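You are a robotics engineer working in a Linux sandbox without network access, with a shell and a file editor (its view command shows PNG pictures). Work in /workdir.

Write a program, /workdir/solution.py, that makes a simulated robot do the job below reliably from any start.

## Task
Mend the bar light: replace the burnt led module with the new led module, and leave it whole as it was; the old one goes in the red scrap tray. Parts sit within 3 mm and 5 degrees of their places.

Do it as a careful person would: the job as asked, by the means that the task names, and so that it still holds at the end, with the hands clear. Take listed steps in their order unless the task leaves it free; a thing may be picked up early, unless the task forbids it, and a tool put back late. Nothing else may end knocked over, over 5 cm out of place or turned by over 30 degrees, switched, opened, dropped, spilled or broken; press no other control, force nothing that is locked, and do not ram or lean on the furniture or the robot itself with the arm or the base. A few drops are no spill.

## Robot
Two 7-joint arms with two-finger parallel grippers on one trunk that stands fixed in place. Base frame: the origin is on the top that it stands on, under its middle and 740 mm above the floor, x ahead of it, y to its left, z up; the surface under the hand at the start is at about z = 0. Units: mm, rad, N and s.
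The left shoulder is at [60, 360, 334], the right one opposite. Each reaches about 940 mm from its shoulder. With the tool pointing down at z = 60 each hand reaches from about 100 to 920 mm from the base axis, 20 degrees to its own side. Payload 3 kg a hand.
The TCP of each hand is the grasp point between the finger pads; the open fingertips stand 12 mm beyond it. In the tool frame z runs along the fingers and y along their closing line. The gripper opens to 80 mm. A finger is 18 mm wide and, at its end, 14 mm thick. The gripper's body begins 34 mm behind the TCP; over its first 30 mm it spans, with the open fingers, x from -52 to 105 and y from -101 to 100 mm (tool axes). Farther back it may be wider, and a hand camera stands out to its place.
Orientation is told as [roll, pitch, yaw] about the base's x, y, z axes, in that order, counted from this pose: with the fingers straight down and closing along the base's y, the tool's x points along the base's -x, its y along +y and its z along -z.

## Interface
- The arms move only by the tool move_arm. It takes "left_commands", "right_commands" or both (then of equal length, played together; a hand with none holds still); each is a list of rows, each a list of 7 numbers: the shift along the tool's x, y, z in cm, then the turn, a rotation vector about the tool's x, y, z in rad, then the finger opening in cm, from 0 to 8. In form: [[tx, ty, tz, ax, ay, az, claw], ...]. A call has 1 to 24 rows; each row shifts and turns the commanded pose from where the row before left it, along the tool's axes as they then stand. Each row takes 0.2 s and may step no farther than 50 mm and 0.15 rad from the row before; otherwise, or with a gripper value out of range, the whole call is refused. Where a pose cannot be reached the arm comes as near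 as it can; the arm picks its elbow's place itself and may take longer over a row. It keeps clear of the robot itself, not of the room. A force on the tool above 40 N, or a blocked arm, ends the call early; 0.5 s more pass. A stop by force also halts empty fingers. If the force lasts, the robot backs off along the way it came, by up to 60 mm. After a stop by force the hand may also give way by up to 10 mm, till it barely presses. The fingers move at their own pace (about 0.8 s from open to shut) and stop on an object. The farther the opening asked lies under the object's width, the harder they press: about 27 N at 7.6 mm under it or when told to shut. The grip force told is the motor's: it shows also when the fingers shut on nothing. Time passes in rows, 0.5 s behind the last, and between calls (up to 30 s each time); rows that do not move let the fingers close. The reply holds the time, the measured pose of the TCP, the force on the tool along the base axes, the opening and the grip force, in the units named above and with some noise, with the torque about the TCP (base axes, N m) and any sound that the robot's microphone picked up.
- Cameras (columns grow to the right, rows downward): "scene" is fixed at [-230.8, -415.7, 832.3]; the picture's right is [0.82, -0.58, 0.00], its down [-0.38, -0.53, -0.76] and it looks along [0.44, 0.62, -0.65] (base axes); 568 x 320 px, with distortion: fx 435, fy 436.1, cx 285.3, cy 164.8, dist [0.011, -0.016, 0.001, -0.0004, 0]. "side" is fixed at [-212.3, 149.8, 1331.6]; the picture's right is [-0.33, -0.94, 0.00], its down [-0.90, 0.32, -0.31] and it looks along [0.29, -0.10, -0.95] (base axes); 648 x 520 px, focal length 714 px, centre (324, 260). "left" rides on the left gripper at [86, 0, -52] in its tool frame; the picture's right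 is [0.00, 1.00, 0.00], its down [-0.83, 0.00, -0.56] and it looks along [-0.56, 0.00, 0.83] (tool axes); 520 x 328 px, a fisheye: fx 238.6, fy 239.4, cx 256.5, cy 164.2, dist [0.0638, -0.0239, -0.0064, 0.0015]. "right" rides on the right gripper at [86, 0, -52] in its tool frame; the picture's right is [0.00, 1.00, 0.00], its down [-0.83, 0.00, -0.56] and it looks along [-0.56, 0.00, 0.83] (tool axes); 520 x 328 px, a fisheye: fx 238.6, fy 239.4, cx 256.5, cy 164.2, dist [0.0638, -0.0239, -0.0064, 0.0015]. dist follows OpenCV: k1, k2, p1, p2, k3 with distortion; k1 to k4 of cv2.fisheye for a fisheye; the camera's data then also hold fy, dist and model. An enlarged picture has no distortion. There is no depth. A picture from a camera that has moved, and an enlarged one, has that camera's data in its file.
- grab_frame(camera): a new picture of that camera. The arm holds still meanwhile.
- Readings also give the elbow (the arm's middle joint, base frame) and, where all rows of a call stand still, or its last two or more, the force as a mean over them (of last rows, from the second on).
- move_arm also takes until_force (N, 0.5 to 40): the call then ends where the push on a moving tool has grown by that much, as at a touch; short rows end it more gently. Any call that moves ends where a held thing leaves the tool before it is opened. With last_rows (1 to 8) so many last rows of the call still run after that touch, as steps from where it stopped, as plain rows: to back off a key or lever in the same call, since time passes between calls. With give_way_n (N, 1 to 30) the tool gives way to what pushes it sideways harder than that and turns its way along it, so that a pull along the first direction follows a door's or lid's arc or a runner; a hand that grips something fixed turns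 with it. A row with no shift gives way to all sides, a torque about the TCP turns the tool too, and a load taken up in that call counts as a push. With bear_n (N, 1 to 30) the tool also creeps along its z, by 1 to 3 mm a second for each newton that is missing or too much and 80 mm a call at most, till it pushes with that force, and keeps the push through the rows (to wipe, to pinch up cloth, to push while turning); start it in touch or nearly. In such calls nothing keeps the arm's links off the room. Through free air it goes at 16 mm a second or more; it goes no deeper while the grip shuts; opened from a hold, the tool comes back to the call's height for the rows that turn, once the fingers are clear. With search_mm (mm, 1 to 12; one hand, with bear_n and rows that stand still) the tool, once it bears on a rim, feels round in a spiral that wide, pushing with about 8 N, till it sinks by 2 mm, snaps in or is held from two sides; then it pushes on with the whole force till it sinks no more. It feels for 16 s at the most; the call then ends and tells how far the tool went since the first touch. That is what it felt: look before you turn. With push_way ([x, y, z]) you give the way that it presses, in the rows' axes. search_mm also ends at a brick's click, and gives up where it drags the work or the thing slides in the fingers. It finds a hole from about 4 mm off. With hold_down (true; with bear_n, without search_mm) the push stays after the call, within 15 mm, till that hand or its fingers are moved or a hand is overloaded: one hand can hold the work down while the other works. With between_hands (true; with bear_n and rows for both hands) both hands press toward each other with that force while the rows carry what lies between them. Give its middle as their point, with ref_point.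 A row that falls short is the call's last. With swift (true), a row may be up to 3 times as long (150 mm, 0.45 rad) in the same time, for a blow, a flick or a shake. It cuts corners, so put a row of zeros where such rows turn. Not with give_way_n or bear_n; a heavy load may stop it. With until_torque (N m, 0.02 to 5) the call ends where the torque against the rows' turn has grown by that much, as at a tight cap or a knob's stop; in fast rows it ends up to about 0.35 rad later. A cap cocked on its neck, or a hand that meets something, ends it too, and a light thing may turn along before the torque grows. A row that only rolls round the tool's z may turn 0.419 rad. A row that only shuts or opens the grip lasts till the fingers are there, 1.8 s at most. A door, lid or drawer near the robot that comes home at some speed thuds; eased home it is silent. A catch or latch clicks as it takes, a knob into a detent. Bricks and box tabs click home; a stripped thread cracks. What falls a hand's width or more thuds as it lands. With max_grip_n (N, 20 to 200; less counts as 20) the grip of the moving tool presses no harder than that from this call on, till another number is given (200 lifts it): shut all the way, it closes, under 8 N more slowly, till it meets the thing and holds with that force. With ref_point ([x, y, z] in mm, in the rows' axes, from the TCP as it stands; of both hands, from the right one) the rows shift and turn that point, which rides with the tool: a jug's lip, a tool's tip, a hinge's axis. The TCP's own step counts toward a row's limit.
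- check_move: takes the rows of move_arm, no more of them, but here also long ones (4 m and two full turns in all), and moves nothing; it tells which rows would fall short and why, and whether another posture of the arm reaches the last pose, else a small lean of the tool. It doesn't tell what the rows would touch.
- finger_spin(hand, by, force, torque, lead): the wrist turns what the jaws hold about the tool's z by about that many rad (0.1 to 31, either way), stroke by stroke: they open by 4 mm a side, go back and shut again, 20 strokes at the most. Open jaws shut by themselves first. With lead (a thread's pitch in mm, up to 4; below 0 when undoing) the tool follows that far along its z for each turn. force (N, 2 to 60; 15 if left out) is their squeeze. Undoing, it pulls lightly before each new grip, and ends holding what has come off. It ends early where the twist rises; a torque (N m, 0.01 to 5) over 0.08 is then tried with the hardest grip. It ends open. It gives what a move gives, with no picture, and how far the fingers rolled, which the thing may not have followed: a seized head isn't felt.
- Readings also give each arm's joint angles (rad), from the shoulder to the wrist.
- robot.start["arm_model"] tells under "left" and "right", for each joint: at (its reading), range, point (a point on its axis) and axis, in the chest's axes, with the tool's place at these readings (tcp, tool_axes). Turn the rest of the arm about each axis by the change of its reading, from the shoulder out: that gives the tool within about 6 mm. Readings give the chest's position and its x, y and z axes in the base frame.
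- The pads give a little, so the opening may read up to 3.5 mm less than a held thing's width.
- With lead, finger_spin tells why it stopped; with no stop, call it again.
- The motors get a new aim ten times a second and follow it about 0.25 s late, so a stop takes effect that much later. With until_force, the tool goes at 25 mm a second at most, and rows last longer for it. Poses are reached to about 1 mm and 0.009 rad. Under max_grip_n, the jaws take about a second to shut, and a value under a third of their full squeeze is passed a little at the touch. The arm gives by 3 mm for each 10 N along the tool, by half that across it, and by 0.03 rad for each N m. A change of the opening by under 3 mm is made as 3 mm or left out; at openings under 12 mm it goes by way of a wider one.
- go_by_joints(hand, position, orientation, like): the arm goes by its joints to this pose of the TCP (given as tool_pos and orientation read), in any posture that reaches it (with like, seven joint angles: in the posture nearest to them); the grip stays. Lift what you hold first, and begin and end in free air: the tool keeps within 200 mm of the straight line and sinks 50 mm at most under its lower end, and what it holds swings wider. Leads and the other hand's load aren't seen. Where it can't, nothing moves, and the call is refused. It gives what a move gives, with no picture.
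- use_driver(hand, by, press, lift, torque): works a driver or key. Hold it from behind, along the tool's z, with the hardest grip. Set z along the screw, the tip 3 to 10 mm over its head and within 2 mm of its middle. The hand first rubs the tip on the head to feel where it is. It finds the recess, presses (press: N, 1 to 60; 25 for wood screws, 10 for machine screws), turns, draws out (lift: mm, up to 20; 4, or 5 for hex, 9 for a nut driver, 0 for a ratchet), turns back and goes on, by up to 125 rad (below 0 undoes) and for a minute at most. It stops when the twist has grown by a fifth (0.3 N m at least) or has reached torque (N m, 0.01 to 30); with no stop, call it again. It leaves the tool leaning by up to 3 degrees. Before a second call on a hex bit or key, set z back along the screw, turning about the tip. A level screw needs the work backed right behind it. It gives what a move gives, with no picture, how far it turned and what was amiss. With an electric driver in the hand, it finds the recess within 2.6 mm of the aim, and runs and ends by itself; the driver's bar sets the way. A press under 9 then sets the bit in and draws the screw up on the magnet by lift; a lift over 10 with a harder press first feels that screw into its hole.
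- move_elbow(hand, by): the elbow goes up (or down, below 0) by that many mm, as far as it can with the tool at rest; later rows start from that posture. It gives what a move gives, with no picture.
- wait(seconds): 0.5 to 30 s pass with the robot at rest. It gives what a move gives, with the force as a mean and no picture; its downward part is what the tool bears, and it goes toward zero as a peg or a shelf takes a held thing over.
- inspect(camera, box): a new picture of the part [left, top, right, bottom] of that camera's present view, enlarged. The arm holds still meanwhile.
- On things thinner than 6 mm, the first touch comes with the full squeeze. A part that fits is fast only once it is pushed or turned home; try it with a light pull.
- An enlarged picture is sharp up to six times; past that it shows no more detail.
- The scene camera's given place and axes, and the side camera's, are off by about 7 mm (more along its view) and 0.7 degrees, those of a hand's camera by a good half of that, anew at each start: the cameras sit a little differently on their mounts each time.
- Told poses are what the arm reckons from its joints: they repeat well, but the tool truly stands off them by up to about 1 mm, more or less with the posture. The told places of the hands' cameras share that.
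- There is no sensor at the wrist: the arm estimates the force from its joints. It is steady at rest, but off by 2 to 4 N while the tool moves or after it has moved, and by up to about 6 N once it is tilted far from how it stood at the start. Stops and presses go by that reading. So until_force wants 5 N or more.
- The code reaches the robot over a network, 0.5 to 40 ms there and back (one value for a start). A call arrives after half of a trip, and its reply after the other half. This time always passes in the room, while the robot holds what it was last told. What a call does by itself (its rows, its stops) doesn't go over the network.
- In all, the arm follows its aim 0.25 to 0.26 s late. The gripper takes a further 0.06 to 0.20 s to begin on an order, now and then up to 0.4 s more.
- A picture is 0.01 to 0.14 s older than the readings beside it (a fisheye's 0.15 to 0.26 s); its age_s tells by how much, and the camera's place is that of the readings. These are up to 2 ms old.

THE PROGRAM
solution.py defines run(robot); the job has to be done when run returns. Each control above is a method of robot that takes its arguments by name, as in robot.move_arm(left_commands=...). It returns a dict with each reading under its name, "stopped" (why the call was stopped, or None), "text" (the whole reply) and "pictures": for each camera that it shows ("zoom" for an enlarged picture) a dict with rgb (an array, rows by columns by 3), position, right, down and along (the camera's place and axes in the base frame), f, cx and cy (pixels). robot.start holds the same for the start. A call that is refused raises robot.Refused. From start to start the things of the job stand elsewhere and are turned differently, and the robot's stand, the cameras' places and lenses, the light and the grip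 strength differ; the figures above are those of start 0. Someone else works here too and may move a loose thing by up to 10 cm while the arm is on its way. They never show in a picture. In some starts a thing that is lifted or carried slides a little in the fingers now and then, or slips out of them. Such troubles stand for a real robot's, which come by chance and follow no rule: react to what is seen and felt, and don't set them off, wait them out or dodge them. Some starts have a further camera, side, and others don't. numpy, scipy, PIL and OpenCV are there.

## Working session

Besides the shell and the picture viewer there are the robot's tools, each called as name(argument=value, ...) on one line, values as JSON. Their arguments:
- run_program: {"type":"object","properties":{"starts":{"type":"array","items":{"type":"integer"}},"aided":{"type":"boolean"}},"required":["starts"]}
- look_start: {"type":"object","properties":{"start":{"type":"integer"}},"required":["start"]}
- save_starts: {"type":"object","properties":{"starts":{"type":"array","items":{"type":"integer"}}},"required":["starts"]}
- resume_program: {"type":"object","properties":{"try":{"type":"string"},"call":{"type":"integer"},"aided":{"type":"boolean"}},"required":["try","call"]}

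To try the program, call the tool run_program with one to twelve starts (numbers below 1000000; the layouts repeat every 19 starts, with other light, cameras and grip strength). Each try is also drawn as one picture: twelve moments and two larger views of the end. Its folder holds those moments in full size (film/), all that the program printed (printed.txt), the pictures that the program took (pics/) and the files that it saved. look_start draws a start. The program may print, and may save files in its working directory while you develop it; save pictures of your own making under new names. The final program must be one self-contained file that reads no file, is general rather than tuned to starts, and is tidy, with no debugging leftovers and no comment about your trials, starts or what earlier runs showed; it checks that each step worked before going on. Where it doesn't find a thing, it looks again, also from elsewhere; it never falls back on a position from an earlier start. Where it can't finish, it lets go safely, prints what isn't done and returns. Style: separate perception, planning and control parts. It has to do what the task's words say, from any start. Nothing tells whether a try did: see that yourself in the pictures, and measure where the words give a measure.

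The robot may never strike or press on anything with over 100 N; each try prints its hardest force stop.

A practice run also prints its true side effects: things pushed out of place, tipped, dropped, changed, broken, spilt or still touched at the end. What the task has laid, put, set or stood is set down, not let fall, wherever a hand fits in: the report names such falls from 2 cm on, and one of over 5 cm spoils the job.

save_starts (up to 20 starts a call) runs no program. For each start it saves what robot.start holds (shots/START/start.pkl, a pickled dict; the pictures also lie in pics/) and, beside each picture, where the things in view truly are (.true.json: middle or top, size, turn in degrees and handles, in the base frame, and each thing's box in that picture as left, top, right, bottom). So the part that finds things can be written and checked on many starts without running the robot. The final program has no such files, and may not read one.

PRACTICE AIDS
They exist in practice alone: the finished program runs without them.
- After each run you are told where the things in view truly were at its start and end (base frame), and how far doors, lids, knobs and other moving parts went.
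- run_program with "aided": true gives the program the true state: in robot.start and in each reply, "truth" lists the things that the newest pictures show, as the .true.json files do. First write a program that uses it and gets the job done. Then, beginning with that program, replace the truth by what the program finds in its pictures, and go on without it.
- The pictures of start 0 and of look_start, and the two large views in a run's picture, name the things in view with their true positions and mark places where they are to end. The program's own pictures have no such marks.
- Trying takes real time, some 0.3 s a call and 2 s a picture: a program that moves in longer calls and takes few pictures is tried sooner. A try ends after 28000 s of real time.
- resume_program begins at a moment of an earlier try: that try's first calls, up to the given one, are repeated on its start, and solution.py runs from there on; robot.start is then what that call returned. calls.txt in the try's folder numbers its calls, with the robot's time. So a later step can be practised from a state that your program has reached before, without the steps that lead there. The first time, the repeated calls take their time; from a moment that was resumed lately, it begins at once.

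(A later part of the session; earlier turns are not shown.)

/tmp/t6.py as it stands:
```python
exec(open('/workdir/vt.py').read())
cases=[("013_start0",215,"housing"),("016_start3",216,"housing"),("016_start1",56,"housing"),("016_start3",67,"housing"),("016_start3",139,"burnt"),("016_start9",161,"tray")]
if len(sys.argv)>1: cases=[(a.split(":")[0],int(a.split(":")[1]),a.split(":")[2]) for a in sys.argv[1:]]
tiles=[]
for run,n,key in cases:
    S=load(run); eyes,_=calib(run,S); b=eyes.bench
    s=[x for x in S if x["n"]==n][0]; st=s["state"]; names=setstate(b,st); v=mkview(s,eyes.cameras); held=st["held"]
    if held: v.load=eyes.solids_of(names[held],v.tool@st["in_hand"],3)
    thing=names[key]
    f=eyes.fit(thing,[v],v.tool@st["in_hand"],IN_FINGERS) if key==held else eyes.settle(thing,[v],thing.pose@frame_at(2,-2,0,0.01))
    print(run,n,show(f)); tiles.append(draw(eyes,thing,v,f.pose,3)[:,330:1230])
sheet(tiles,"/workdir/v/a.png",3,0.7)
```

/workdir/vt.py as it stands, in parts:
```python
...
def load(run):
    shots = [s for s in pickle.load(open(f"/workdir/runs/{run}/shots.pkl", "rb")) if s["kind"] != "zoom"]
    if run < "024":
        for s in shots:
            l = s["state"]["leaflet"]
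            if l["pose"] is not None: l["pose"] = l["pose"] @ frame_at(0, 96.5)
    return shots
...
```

View /workdir/v/a.png

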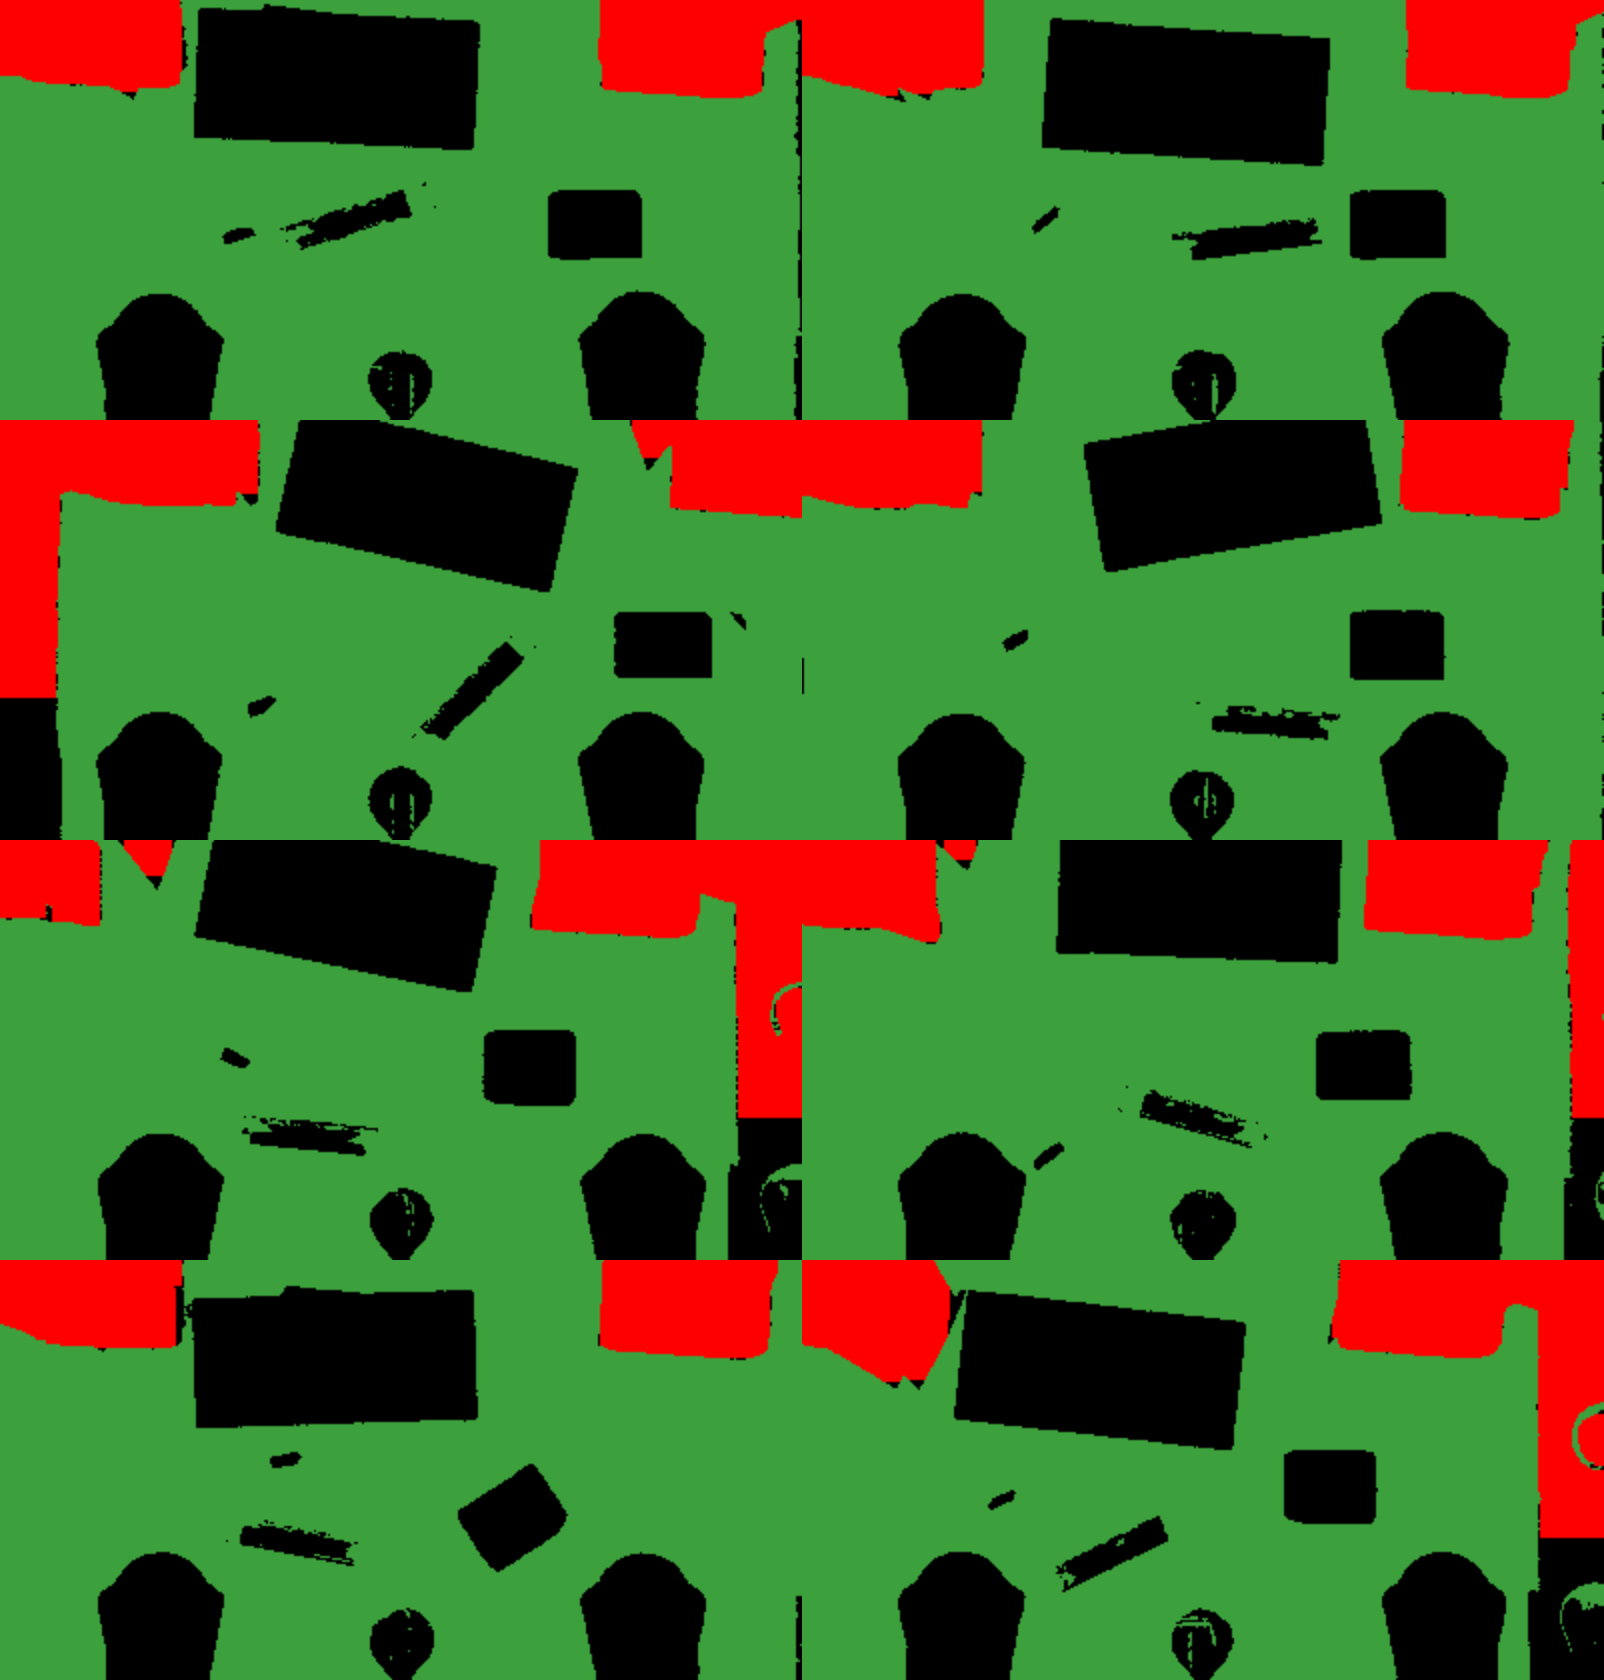

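```bash
cd /workdir; cat src/x_park.py; ls runs; for r in runs/02[0-3]*; do echo "== $r"; head -c 1500 $r/printed.txt; done; grep -n "snap" runs/013_start0/log.txt runs/016_start3/log.txt runs/016_start9/log.txt | cut -c1-260
```

```text
def MAIN(job):
    import re
    R, L = job.arms
    for arm in job.arms:
        arm.follow([raised(arm.stance, 420 - arm.stance[2])])
    def probe(path):
        r = job.eyes.robot.check_move(right_commands=R._rows(R._pieces(path, 1000.0, 2.5)))
        m = re.search(r"row (\d+): the arm would meet (.*?); short by ([\d.]+) mm and ([\d.]+)", r["text"])
        if "fall short" not in r["text"]: return "ok"
        return f"r{m[1]}:{m[2][4:9]}{float(m[3]):.0f}" if m else r["text"][33:90]
    def park(h):
        h = math.radians(h)
        return np.array([60 + 470 * math.cos(h), 360 + 470 * math.sin(h), 420, h - 0.25, 0])
    for h in (59, 90, 120, 150):
        L.follow([park(h)], settle=2)
        if h == 59: R.follow([np.array([300, 0, 420, 1.6, 0]), np.array([260, 60, 200, 1.6, 0])])
        job.eyes.robot.failed = 0
        out = []
        for d in (-90, -60, -30, 0, 15):
            u = np.array([math.cos(math.radians(d)), math.sin(math.radians(d))])
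            far, near = np.array([60, 360]) + 260 * u, np.array([60, 360]) + 100 * u
            if d == -90: far = np.array([140, 130])
            yaw = 2.2 if d < -40 else 1.6
            out.append((d, probe([np.array([*far, 200, yaw, 0]), np.array([*far, 30, yaw, 0]), np.array([*near, 30, yaw, 0])])))
        print(h, "r=100+", out)
        out = []
        for yaw, pitch in ((1.57, 0), (2.4, 0), (3.1, 0), (1.57, -.12), (1.57, -.3), (2.4, -.12), (2.4, -.3), (3.1, -.12), (3.1, -.3)):
            out.append((yaw, pitch, probe([np.array([300, 200, 200, yaw, pitch]), np.array([280, 390, 55, yaw, pitch]), np.array([230, 390, 55, yaw, pitch]), np.array([230, 390, 18, yaw, pitch])])))
        print("  tray", out)
        print("  ", job.eyes.robot.last["left_joint angles"])
002_start2
003_start0
004_start0
005_start0
006_start5
007_start7
008_start5
009_start5
010_start7
011_start0
012_start0
013_start0
013_start5
014_start0
015_start0
016_start1
016_start10
016_start15
016_start16
016_start3
016_start9
017_start10
018_start10
019_start10
020_start10
021_start10
022_start10
023_start3
== runs/020_start10
open [181.9, 112.3, 59.7] F [0.6, 3.0, -0.2] T [-0.43, 0.35, 0.14] 59.5 0.1 [] 
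up [181.8, 112.3, 65.1] F [1.3, 2.6, -1.9] T [-0.28, 0.29, -0.02] 59.5 0.0 [] 
close [181.7, 111.9, 65.3] F [2.0, 1.0, -1.9] T [-0.24, 0.38, 0.1] 43.9 19.3 [] 
close [181.7, 111.9, 65.3] F [1.5, 2.2, -2.0] T [-0.22, 0.38, 0.09] 43.5 32.7 [] 
tw [181.8, 112.0, 66.8] F [-0.8, 2.8, -0.3] T [-0.31, 0.11, -0.07] 43.5 32.0 ['heard: pop'] 
[('bar ligh', [154.0, 13.0, 26.0], -106.0, 0), ('end clip', [182.0, 112.0, 54.0], -105.0, 0)]
== runs/021_start10
tw [182.4, 112.0, 59.8] F [1.1, 2.7, -3.1] T [-0.52, 0.34, -0.08] 43.5 32.3 [] 
[('bar ligh', [155.0, 12.0, 26.0], -106.0, 0), ('end clip', [182.0, 112.0, 52.0], -105.0, 0)]
tw [182.2, 111.7, 61.2] F [1.1, 0.7, -4.1] T [-0.17, 0.2, -0.02] 43.5 32.4 [] 
[('bar ligh', [155.0, 12.0, 27.0], -105.0, 0), ('end clip', [182.0, 112.0, 53.0], -105.0, 0)]
tw [182.2, 111.9, 62.6] F [1.1, 2.5, -5.1] T [-0.07, 0.16, 0.02] 43.5 31.9 [] 
[('bar ligh', [156.0, 13.0, 28.0], -105.0, 1), ('end clip', [182.0, 112.0, 55.0], -105.0, 1)]
tw [181.9, 112.4, 63.7] F [1.6, 2.5, -6.2] T [0.0, 0.33, 0.08] 43.5 32.7 [] 
[('bar ligh', [156.0, 13.0, 28.0], -105.0, 1), ('end clip', [182.0, 112.0, 56.0], -105.0, 1)]
tw [182.1, 112.1, 64.8] F [0.2, 2.4, -6.1] T [0.02, 0.22, 0.0] 43.5 32.3 [] 
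[('bar ligh', [155.0, 13.0, 29.0], -105.0, 1), ('end clip', [182.0, 112.0, 57.0], -105.0, 1)]
tw [182.6, 112.3, 66.7] F [-0.7, 1.5, -6.9] T [0.08, 0.08, 0.0] 43.5 32.6 [] 
[('bar ligh', [156.0, 13.0, 30.0], -105.0, 2), ('end clip', [183.0, 112.0, 59.0], -105.0, 2)]
[('bar ligh', [156.0, 13.0, 30.0], -105.0, 2), ('end clip', [183.0, 112.0, 59.0], -105.0, 2)]
== runs/022_start10
aim 58.5 z=59.7 open 43.5 F[-0.2, 1.0, -0.8] [||] F-3.0
aim 59.5 z=60.7 open 43.5 F[-1.0, 2.3, 0.5] [||pop] F0.2 snap 6 18.4
aim 60.5 z=61.4 open 43.5 F[1.0, 2.3, 0.0] [||pop] F-1.0 snap 6 16.4
aim 57.5 z=58.6 open 43.9 F[0.4, 2.2, 0.7] [||] F0.0
aim 61.5 z=62.5 open 43.5 F[0.1, 1.8, 0.4] [|pop|] F-0.3 snap 6 17.6
aim 56.5 z=57.6 open 43.9 F[0.6, 1.0, 0.7] [||pop] F-0.7 snap 6 17.9
aim 62.5 z=63.7 open 43.5 F[-0.5, 1.6, 0.3] [||pop] F0.6 snap 6 17.2
aim 59 z=59.8 open 43.5 F[-1.0, 1.7, 0.2] [||] F-2.9
aim 60 z=60.9 open 43.5 F[-0.9, 2.2, 1.2] [||] F-2.1
aim 58 z=59.0 open 43.9 F[-1.1, 0.7, 0.7] [||] F-1.1
aim 57 z=58.0 open 43.9 F[0.6, 2.7, 0.0] [||pop] F-0.2 snap 6 18.9
aim 63.5 z=64.8 open 43.5 F[0.7, 1.8, 0.0] [||pop] F-1.3 snap 6 17.3
aim 61 z=62.2 open 43.5 F[0.5, 1.3, 1.4] [||pop] F-1.2 snap 6 17.9
aim 58.5 z=59.5 open 43.5 F[0.3, 2.6, -0.8] [||] F-4.6
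aim 59.5 z=61.1 open 43.5 F[-0.5, 1.7, 0.6] [||pop] F0.4 snap 6 18.6
== runs/023_start3
59 r=100+ [(-90, 'r3:other70'), (-60, 'r3:other58'), (-30, 'r3:robot90'), (0, 'r3:robot106'), (15, '1, 2, 3 (row 1: the arm is stretched; short by 23.0 mm an')]
  tray [(1.57, 0, 'r3:other30'), (2.4, 0, 'r3:robot10'), (3.1, 0, 'ok'), (1.57, -0.12, 'r3:robot34'), (1.57, -0.3, 'r3:robot36'), (2.4, -0.12, 'r3:other8'), (2.4, -0.3, 'ok'), (3.1, -0.12, 'ok'), (3.1, -0.3, 'ok')]
   [-0.185, -0.398, -0.73, 2.143, -0.272, 1.311, -0.024]
90 r=100+ [(-90, 'r3:other74'), (-60, 'r3:other68'), (-30, 'r3:robot90'), (0, 'r3:robot106'), (15, '1, 2, 3 (row 1: the arm is stretched; short by 23.0 mm an')]
  tray [(1.57, 0, 'r3:other30'), (2.4, 0, 'r3:other30'), (3.1, 0, 'r3:other29'), (1.57, -0.12, 'r3:other40'), (1.57, -0.3, 'r3:robot36'), (2.4, -0.12, 'r3:other10'), (2.4, -0.3, 'ok'), (3.1, -0.12, 'r3:other10'), (3.1, -0.3, 'ok')]
   [-0.487, -0.508, -0.908, 2.133, -0.401, 1.356, 0.082]
120 r=100+ [(-90, 'r3:other63'), (-60, 'r3:other69'), (-30, 'r3:robot90'), (0, 'r3:robot106'), (15, 'r1:other90')]
  tray [(1.57, 0, 'r2:other94'), (2.4, 0, 'r2:other81'), (3.1, 0, 'r2:other72'), (1.57, -0.12, 'r3:other40'), (1.57, -0.3, 'r3:robot36'), (2.4, -0.12, 'r3:other40'), (2.4, -0.3, 'ok'), (3.1, -0.12, 'r3:other40'), (3.1, -0.3, 'r3:other25')]
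   [-0.826, -0.648, -1.011, 2.119, -0.546, 1.428, 0.204]
150 r=100+ [(-90, 'r3:robot63'), (-60, 'r3:other58'), (-30, 'r3:robot90'), (0, 'r1:other10'), (15, 'r1:other125')]
  tray [(1.57, 0, 'r2:other96'), (2.4, 0, 'r2:other82'), (3.1, 0, 'r2:other84'), (1.57, -0runs/013_start0/log.txt:52:54 t=68.7 move_arm left pick/unsnap/follow pos=[270.7, -36.1, 59.4] o=[-0.002, -0.002, -1.278] F=[0.7, -0.2, 0.3] open=43.7  ['heard: pop'] 
runs/013_start0/log.txt:80:82 t=108.3 move_arm right pick/unsnap/follow pos=[210.7, 160.4, 59.8] o=[-0.002, -0.002, 1.869] F=[-1.0, 1.0, 0.1] open=43.7  ['heard: pop'] 
runs/013_start0/log.txt:224:219 t=294.2 move_arm left place/snap/lower pos=[271.5, -37.3, 60.5] o=[0.003, -0.002, -1.276] F=[-3.2, 7.0, 20.2] open=43.7   
runs/013_start0/log.txt:225:220 t=295.1 move_arm left place/snap/lower pos=[271.4, -37.3, 59.7] o=[0.002, -0.002, -1.276] F=[-3.5, 9.2, 25.7] open=43.9  ['heard: snap'] 
runs/013_start0/log.txt:226:221 t=296.3 move_arm left place/snap/follow pos=[271.5, -37.3, 59.7] o=[0.0, -0.002, -1.276] F=[-0.2, 2.4, 5.5] open=43.7   
runs/013_start0/log.txt:254:249 t=335.8 move_arm right place/snap/lower pos=[210.3, 160.4, 59.6] o=[0.0, -0.002, 1.869] F=[-0.3, -2.1, 15.5] open=43.7   
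runs/013_start0/log.txt:255:250 t=336.8 move_arm right place/snap/lower pos=[210.2, 160.1, 59.1] o=[0.0, -0.002, 1.869] F=[-0.1, -4.8, 19.7] open=43.9  ['heard: snap'] 
runs/013_start0/log.txt:256:251 t=337.9 move_arm right place/snap/follow pos=[210.2, 160.1, 59.1] o=[0.002, -0.002, 1.869] F=[-0.2, 0.0, 3.8] open=43.7   
runs/016_start3/log.txt:64:64 t=78.8 move_arm left pick/unsnap/follow pos=[126.8, -192.9, 60.4] o=[0.002, -0.117, -1.658] F=[1.4, 1.1, -0.8] open=43.7  ['heard: pop'] 
runs/016_start3/log.txt:87:84 t=102.5 move_arm left pick/unsnap/follow pos=[143.6, 12.1, 59.6] o=[-0.005, -0.002, -1.658] F=[0.5, 0.4, -0.2] open=43.7  ['heard: pop'] 
runs/016_start3/log.txt:239:220 t=283.4 move_arm left place/snap/lower pos=[126.5, -193.6, 60.5] o=[0.0, -0.12, -1.653] F=[-1.3, 8.5, 17.2] open=43.7   
runs/016_start3/log.txt:240:221 t=284.4 move_arm left place/snap/lower pos=[126.5, -193.5, 59.7] o=[-0.002, -0.12, -1.653] F=[-1.2, 11.3, 20.3] open=43.7  ['heard: snap'] 
runs/016_start3/log.txt:241:222 t=285.5 move_arm left place/snap/follow pos=[126.5, -193.5, 59.7] o=[-0.002, -0.12, -1.653] F=[-0.6, 4.2, 5.2] open=43.7   
runs/016_start3/log.txt:273:251 t=326.8 move_arm right place/snap/lower pos=[143.4, 12.6, 58.5] o=[0.005, -0.003, 1.484] F=[-1.5, -7.6, 18.5] open=43.7  ['heard: snap'] 
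runs/016_start3/log.txt:274:252 t=327.8 move_arm right place/snap/follow pos=[143.4, 12.6, 58.5] o=[0.005, -0.003, 1.484] F=[-0.6, -4.2, 6.9] open=43.7   
runs/016_start9/log.txt:67:68 t=87.5 move_arm right pick/unsnap/follow pos=[142.9, 22.2, 59.9] o=[0.002, 0.0, 1.478] F=[0.4, 1.5, -1.0] open=43.6  ['heard: pop'] 
runs/016_start9/log.txt:90:88 t=110.7 move_arm right pick/unsnap/follow pos=[160.7, 227.3, 61.4] o=[-0.002, -0.2, 1.48] F=[-0.7, 1.4, -0.2] open=43.6  ['heard: pop'] 
runs/016_start9/log.txt:248:229 t=291.7 move_arm right place/snap/lower pos=[143.1, 22.5, 58.9] o=[0.0, 0.002, 1.482] F=[-1.5, -5.7, 18.9] open=43.6  ['heard: snap'] 
runs/016_start9/log.txt:249:230 t=292.6 move_arm right place/snap/follow pos=[143.1, 22.5, 58.9] o=[0.0, 0.002, 1.482] F=[-0.5, -1.7, 6.3] open=43.6   
runs/016_start9/log.txt:272:250 t=317.1 move_arm right place/snap/lower pos=[161.0, 227.9, 60.1] o=[0.003, -0.201, 1.483] F=[-1.4, -6.4, 15.6] open=43.6   
runs/016_start9/log.txt:273:251 t=318.1 move_arm right place/snap/lower pos=[160.7, 227.9, 59.1] o=[-0.002, -0.201, 1.485] F=[-0.7, -6.0, 16.6] open=43.6  ['heard: snap'] 
runs/016_start9/log.txt:274:252 t=319.2 move_arm right place/snap/follow pos=[160.7, 227.9, 59.1] o=[-0.002, -0.201, 1.485] F=[0.1, -1.0, 4.4] open=43.6   
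```

```bash
cd /workdir; python3 - <<'EOF'
exec(open('/workdir/vt.py').read())
for run in ("013_start0","016_start3","016_start9"):
    print(run,[(s["n"],s["stack"].split("/")[-2],s["state"]["held"]) for s in load(run) if s["state"]["held"]=="cover" or "sight" in s["stack"]])
EOF
python3 /tmp/t6.py 013_start0:106:cover 013_start0:177:cover 013_start0:189:cover 016_start3:106:cover 016_start9:205:cover 016_start9:205:housing
```

```text
013_start0 [(49, 'sight', None), (77, 'sight', None), (99, 'sight', None), (106, 'pick', 'cover'), (109, 'approach', 'cover'), (129, 'sight', None), (156, 'sight', None), (177, 'sight', None), (184, 'pick', 'cover'), (187, 'approach', 'cover'), (205, 'sight', None), (235, 'sight', None)]
016_start3 [(48, 'sight', None), (56, 'sight', None), (59, 'sight', None), (79, 'sight', None), (99, 'sight', None), (106, 'pick', 'cover'), (109, 'approach', 'cover'), (123, 'sight', None), (148, 'sight', None), (173, 'sight', None), (180, 'pick', 'cover'), (183, 'approach', 'cover'), (193, 'sight', None), (206, 'sight', None), (228, 'sight', None), (237, 'sight', None)]
016_start9 [(52, 'sight', None), (60, 'sight', None), (63, 'sight', None), (83, 'sight', None), (103, 'sight', None), (110, 'pick', 'cover'), (113, 'approach', 'cover'), (127, 'sight', None), (151, 'sight', None), (174, 'sight', None), (195, 'sight', None), (202, 'pick', 'cover'), (205, 'approach', 'cover'), (215, 'sight', None), (236, 'sight', None)]
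013_start0 106 hits 66 sup 0.94 wrong 0.00 doubt [3.   0.13 0.19]
013_start0 177 hits 116 sup 1.00 wrong 0.00 doubt [10.    0.07  0.  ]Traceback (most recent call last):
  File "/tmp/t6.py", line 7, in <module>
    s=[x for x in S if x["n"]==n][0]; st=s["state"]; names=setstate(b,st); v=mkview(s,eyes.cameras); held=st["held"]
      ~~~~~~~~~~~~~~~~~~~~~~~~~~~^^^
IndexError: list index out of range
```

```bash
cd /workdir; sed -i 's/\[:,330:1230\]/[:,200:1360]/; s/,3,0.7)/,3,0.55)/' /tmp/t6.py; python3 /tmp/t6.py 013_start0:106:cover 013_start0:177:cover 013_start0:187:housing 016_start3:106:cover 016_start9:205:cover 016_start9:205:housing
```

```text
013_start0 106 hits 66 sup 0.94 wrong 0.00 doubt [3.   0.13 0.19]
013_start0 177 hits 116 sup 1.00 wrong 0.00 doubt [10.    0.07  0.  ]
013_start0 187 hits 109 sup 1.00 wrong 0.00 doubt [0.15 0.1  0.  ]
016_start3 106 hits 59 sup 0.82 wrong 0.00 doubt [3.   0.13 0.2 ]
016_start9 205 hits 52 sup 0.69 wrong 0.00 doubt [2.99 0.12 0.17]
016_start9 205 hits 5 sup 1.00 wrong 0.00 doubt [0.81 4.79 0.  ]
```

View /workdir/v/a.png

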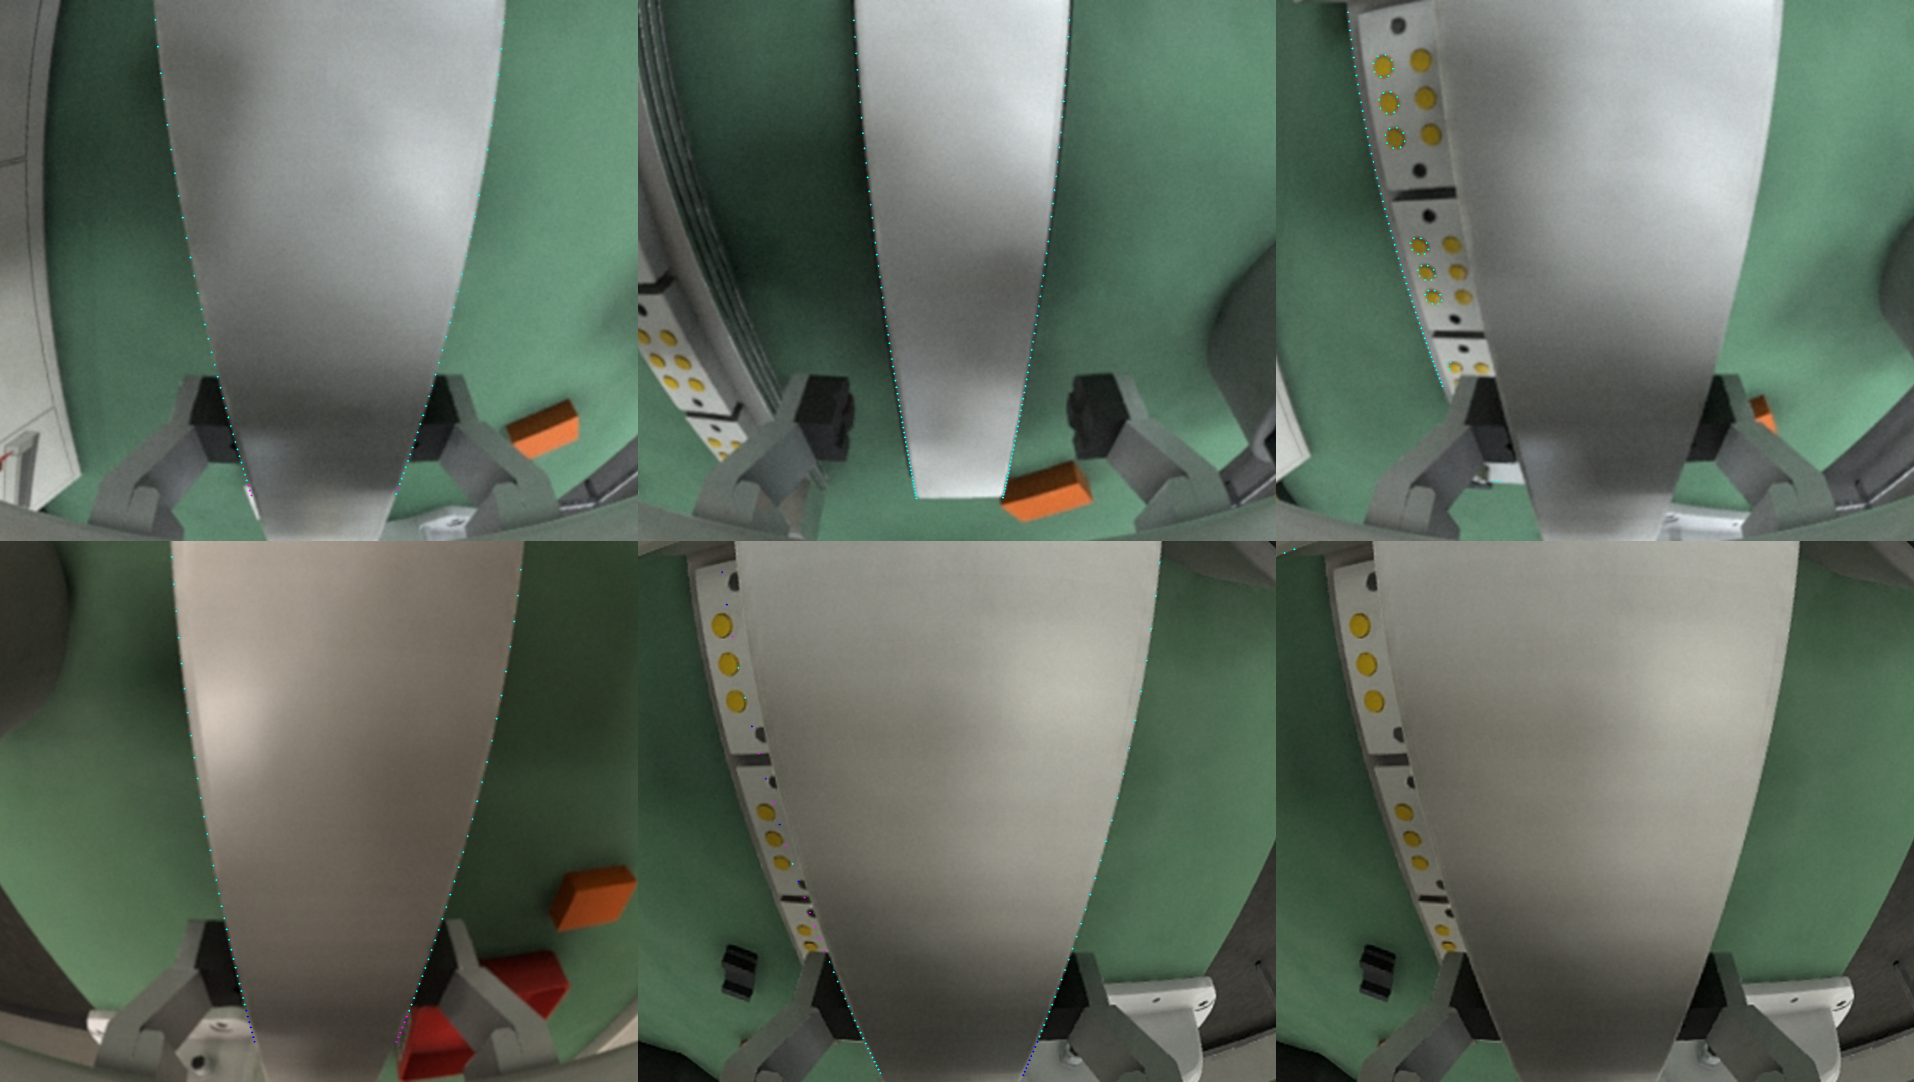

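```bash
cd /workdir; grep -l "left the tool" runs/*/log.txt; grep -n -B4 -A8 "left the tool" runs/016_start3/log.txt | cut -c1-330 | head -60; cat runs/016_start3/printed.txt | head -40
```

```text
runs/016_start3/log.txt
211-195 t=254.8 move_arm left pick/grip/lower pos=[281.9, -168.4, 14.3] o=[-0.004, -0.119, -1.571] F=[-0.5, 1.2, 1.5] open=59.5   
212-196 t=257.1 move_arm left pick/grip/close/set_claw pos=[281.9, -168.5, 14.2] o=[-0.004, -0.119, -1.571] F=[-0.4, 1.1, 1.4] open=43.7   
213-197 t=258.0 move_arm left pick/grip/close/set_claw pos=[281.8, -168.4, 14.5] o=[-0.004, -0.119, -1.571] F=[0.4, 0.0, 0.2] open=43.7   
214-198 t=259.3 move_arm left pick/follow pos=[281.3, -168.3, 29.0] o=[-0.004, -0.119, -1.571] F=[-1.2, -0.1, 0.8] open=44.2   
215:199 t=259.8 move_arm left pick/follow pos=[281.6, -168.1, 30.1] o=[-0.004, -0.119, -1.571] F=[-1.4, 0.2, 0.5] open=5.5 stopped in row 1 (left hand): the held thing left the tool; the commanded pose is now the measured one  
216-200 t=261.4 move_arm left recover/release/set_claw pos=[281.6, -168.0, 30.0] o=[-0.004, -0.119, -1.571] F=[-1.5, 0.2, 0.5] open=59.8   
217-== hunt ['end clip']
218-202 t=263.4 move_arm left recover/hunt/go/follow pos=[281.0, -130.3, 170.1] o=[-0.005, -0.002, -1.573] F=[2.0, -1.5, 1.2] open=59.8   
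219-203 t=263.4 grab_frame left recover/hunt/look pos=None o=None F=None open=None   
220-      bar light [135.0, -90.0, 26.0] -95.0 0; led modul [140.0, -30.0, 21.0] -95.0 0; led modul [135.0, -90.0, 21.0] 85.0 0; led modul [130.0, -150.0, 21.0] -95.0 0; glare fra [136.0, -91.0, 25.0] -95.0 0; opal diff [135.0, -91.0, 36.0] -95.0 0; end clip [234.0, 96.0, 8.0] -90.0 0; end clip [281.0, -168.0, 8.0] -90.0 0; burn
221-== pick ['left', 'end clip', 'g0/0.0/-0.12']
222-205 t=265.2 move_arm left pick/grip/go/follow pos=[280.9, -167.7, 40.1] o=[-0.002, -0.117, -1.573] F=[-0.3, 1.2, 0.8] open=59.8   
223-206 t=265.2 grab_frame left pick/grip/sight/look pos=None o=None F=None open=None   
shift [20.  0.]
#56 pick left end clip g0/0.0/-0.12; aside
#76 pick left end clip g0/3.1/0.0; aside
#96 pick left cover g10/0.0/0.0; aside
  hold off cover [ 1.2 -0.2  3.8] tilt 1
slot 0
#118 pick left burnt module g0/0.0/0.0; scrap
#139 pick right new module g0/3.1/-0.12; seat
  hold off new module [-1.7  0.9  3.3] tilt 0
#164 pick left cover g10/0.0/0.0; seat
#190 pick left end clip g0/0.0/-0.12;   #199 STOP pick/follow: stopped in row 1 (left hand): the held thing left the tool; the commanded pose is now the 
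setback: the end clip slipped out of the fingers
#200 hunt end clip
#203 pick left end clip g0/0.0/-0.12; seat
#225 pick left end clip g0/3.1/0.0; setback: the end clip lies elsewhere
#229 pick right end clip g0/0.0/0.0; seat
  hold off end clip [-0.4 -0.5  0.5] tilt 1
calls 257 checks 47 failed 0 pics 50 t 336.6 real 720 cpu 6
```

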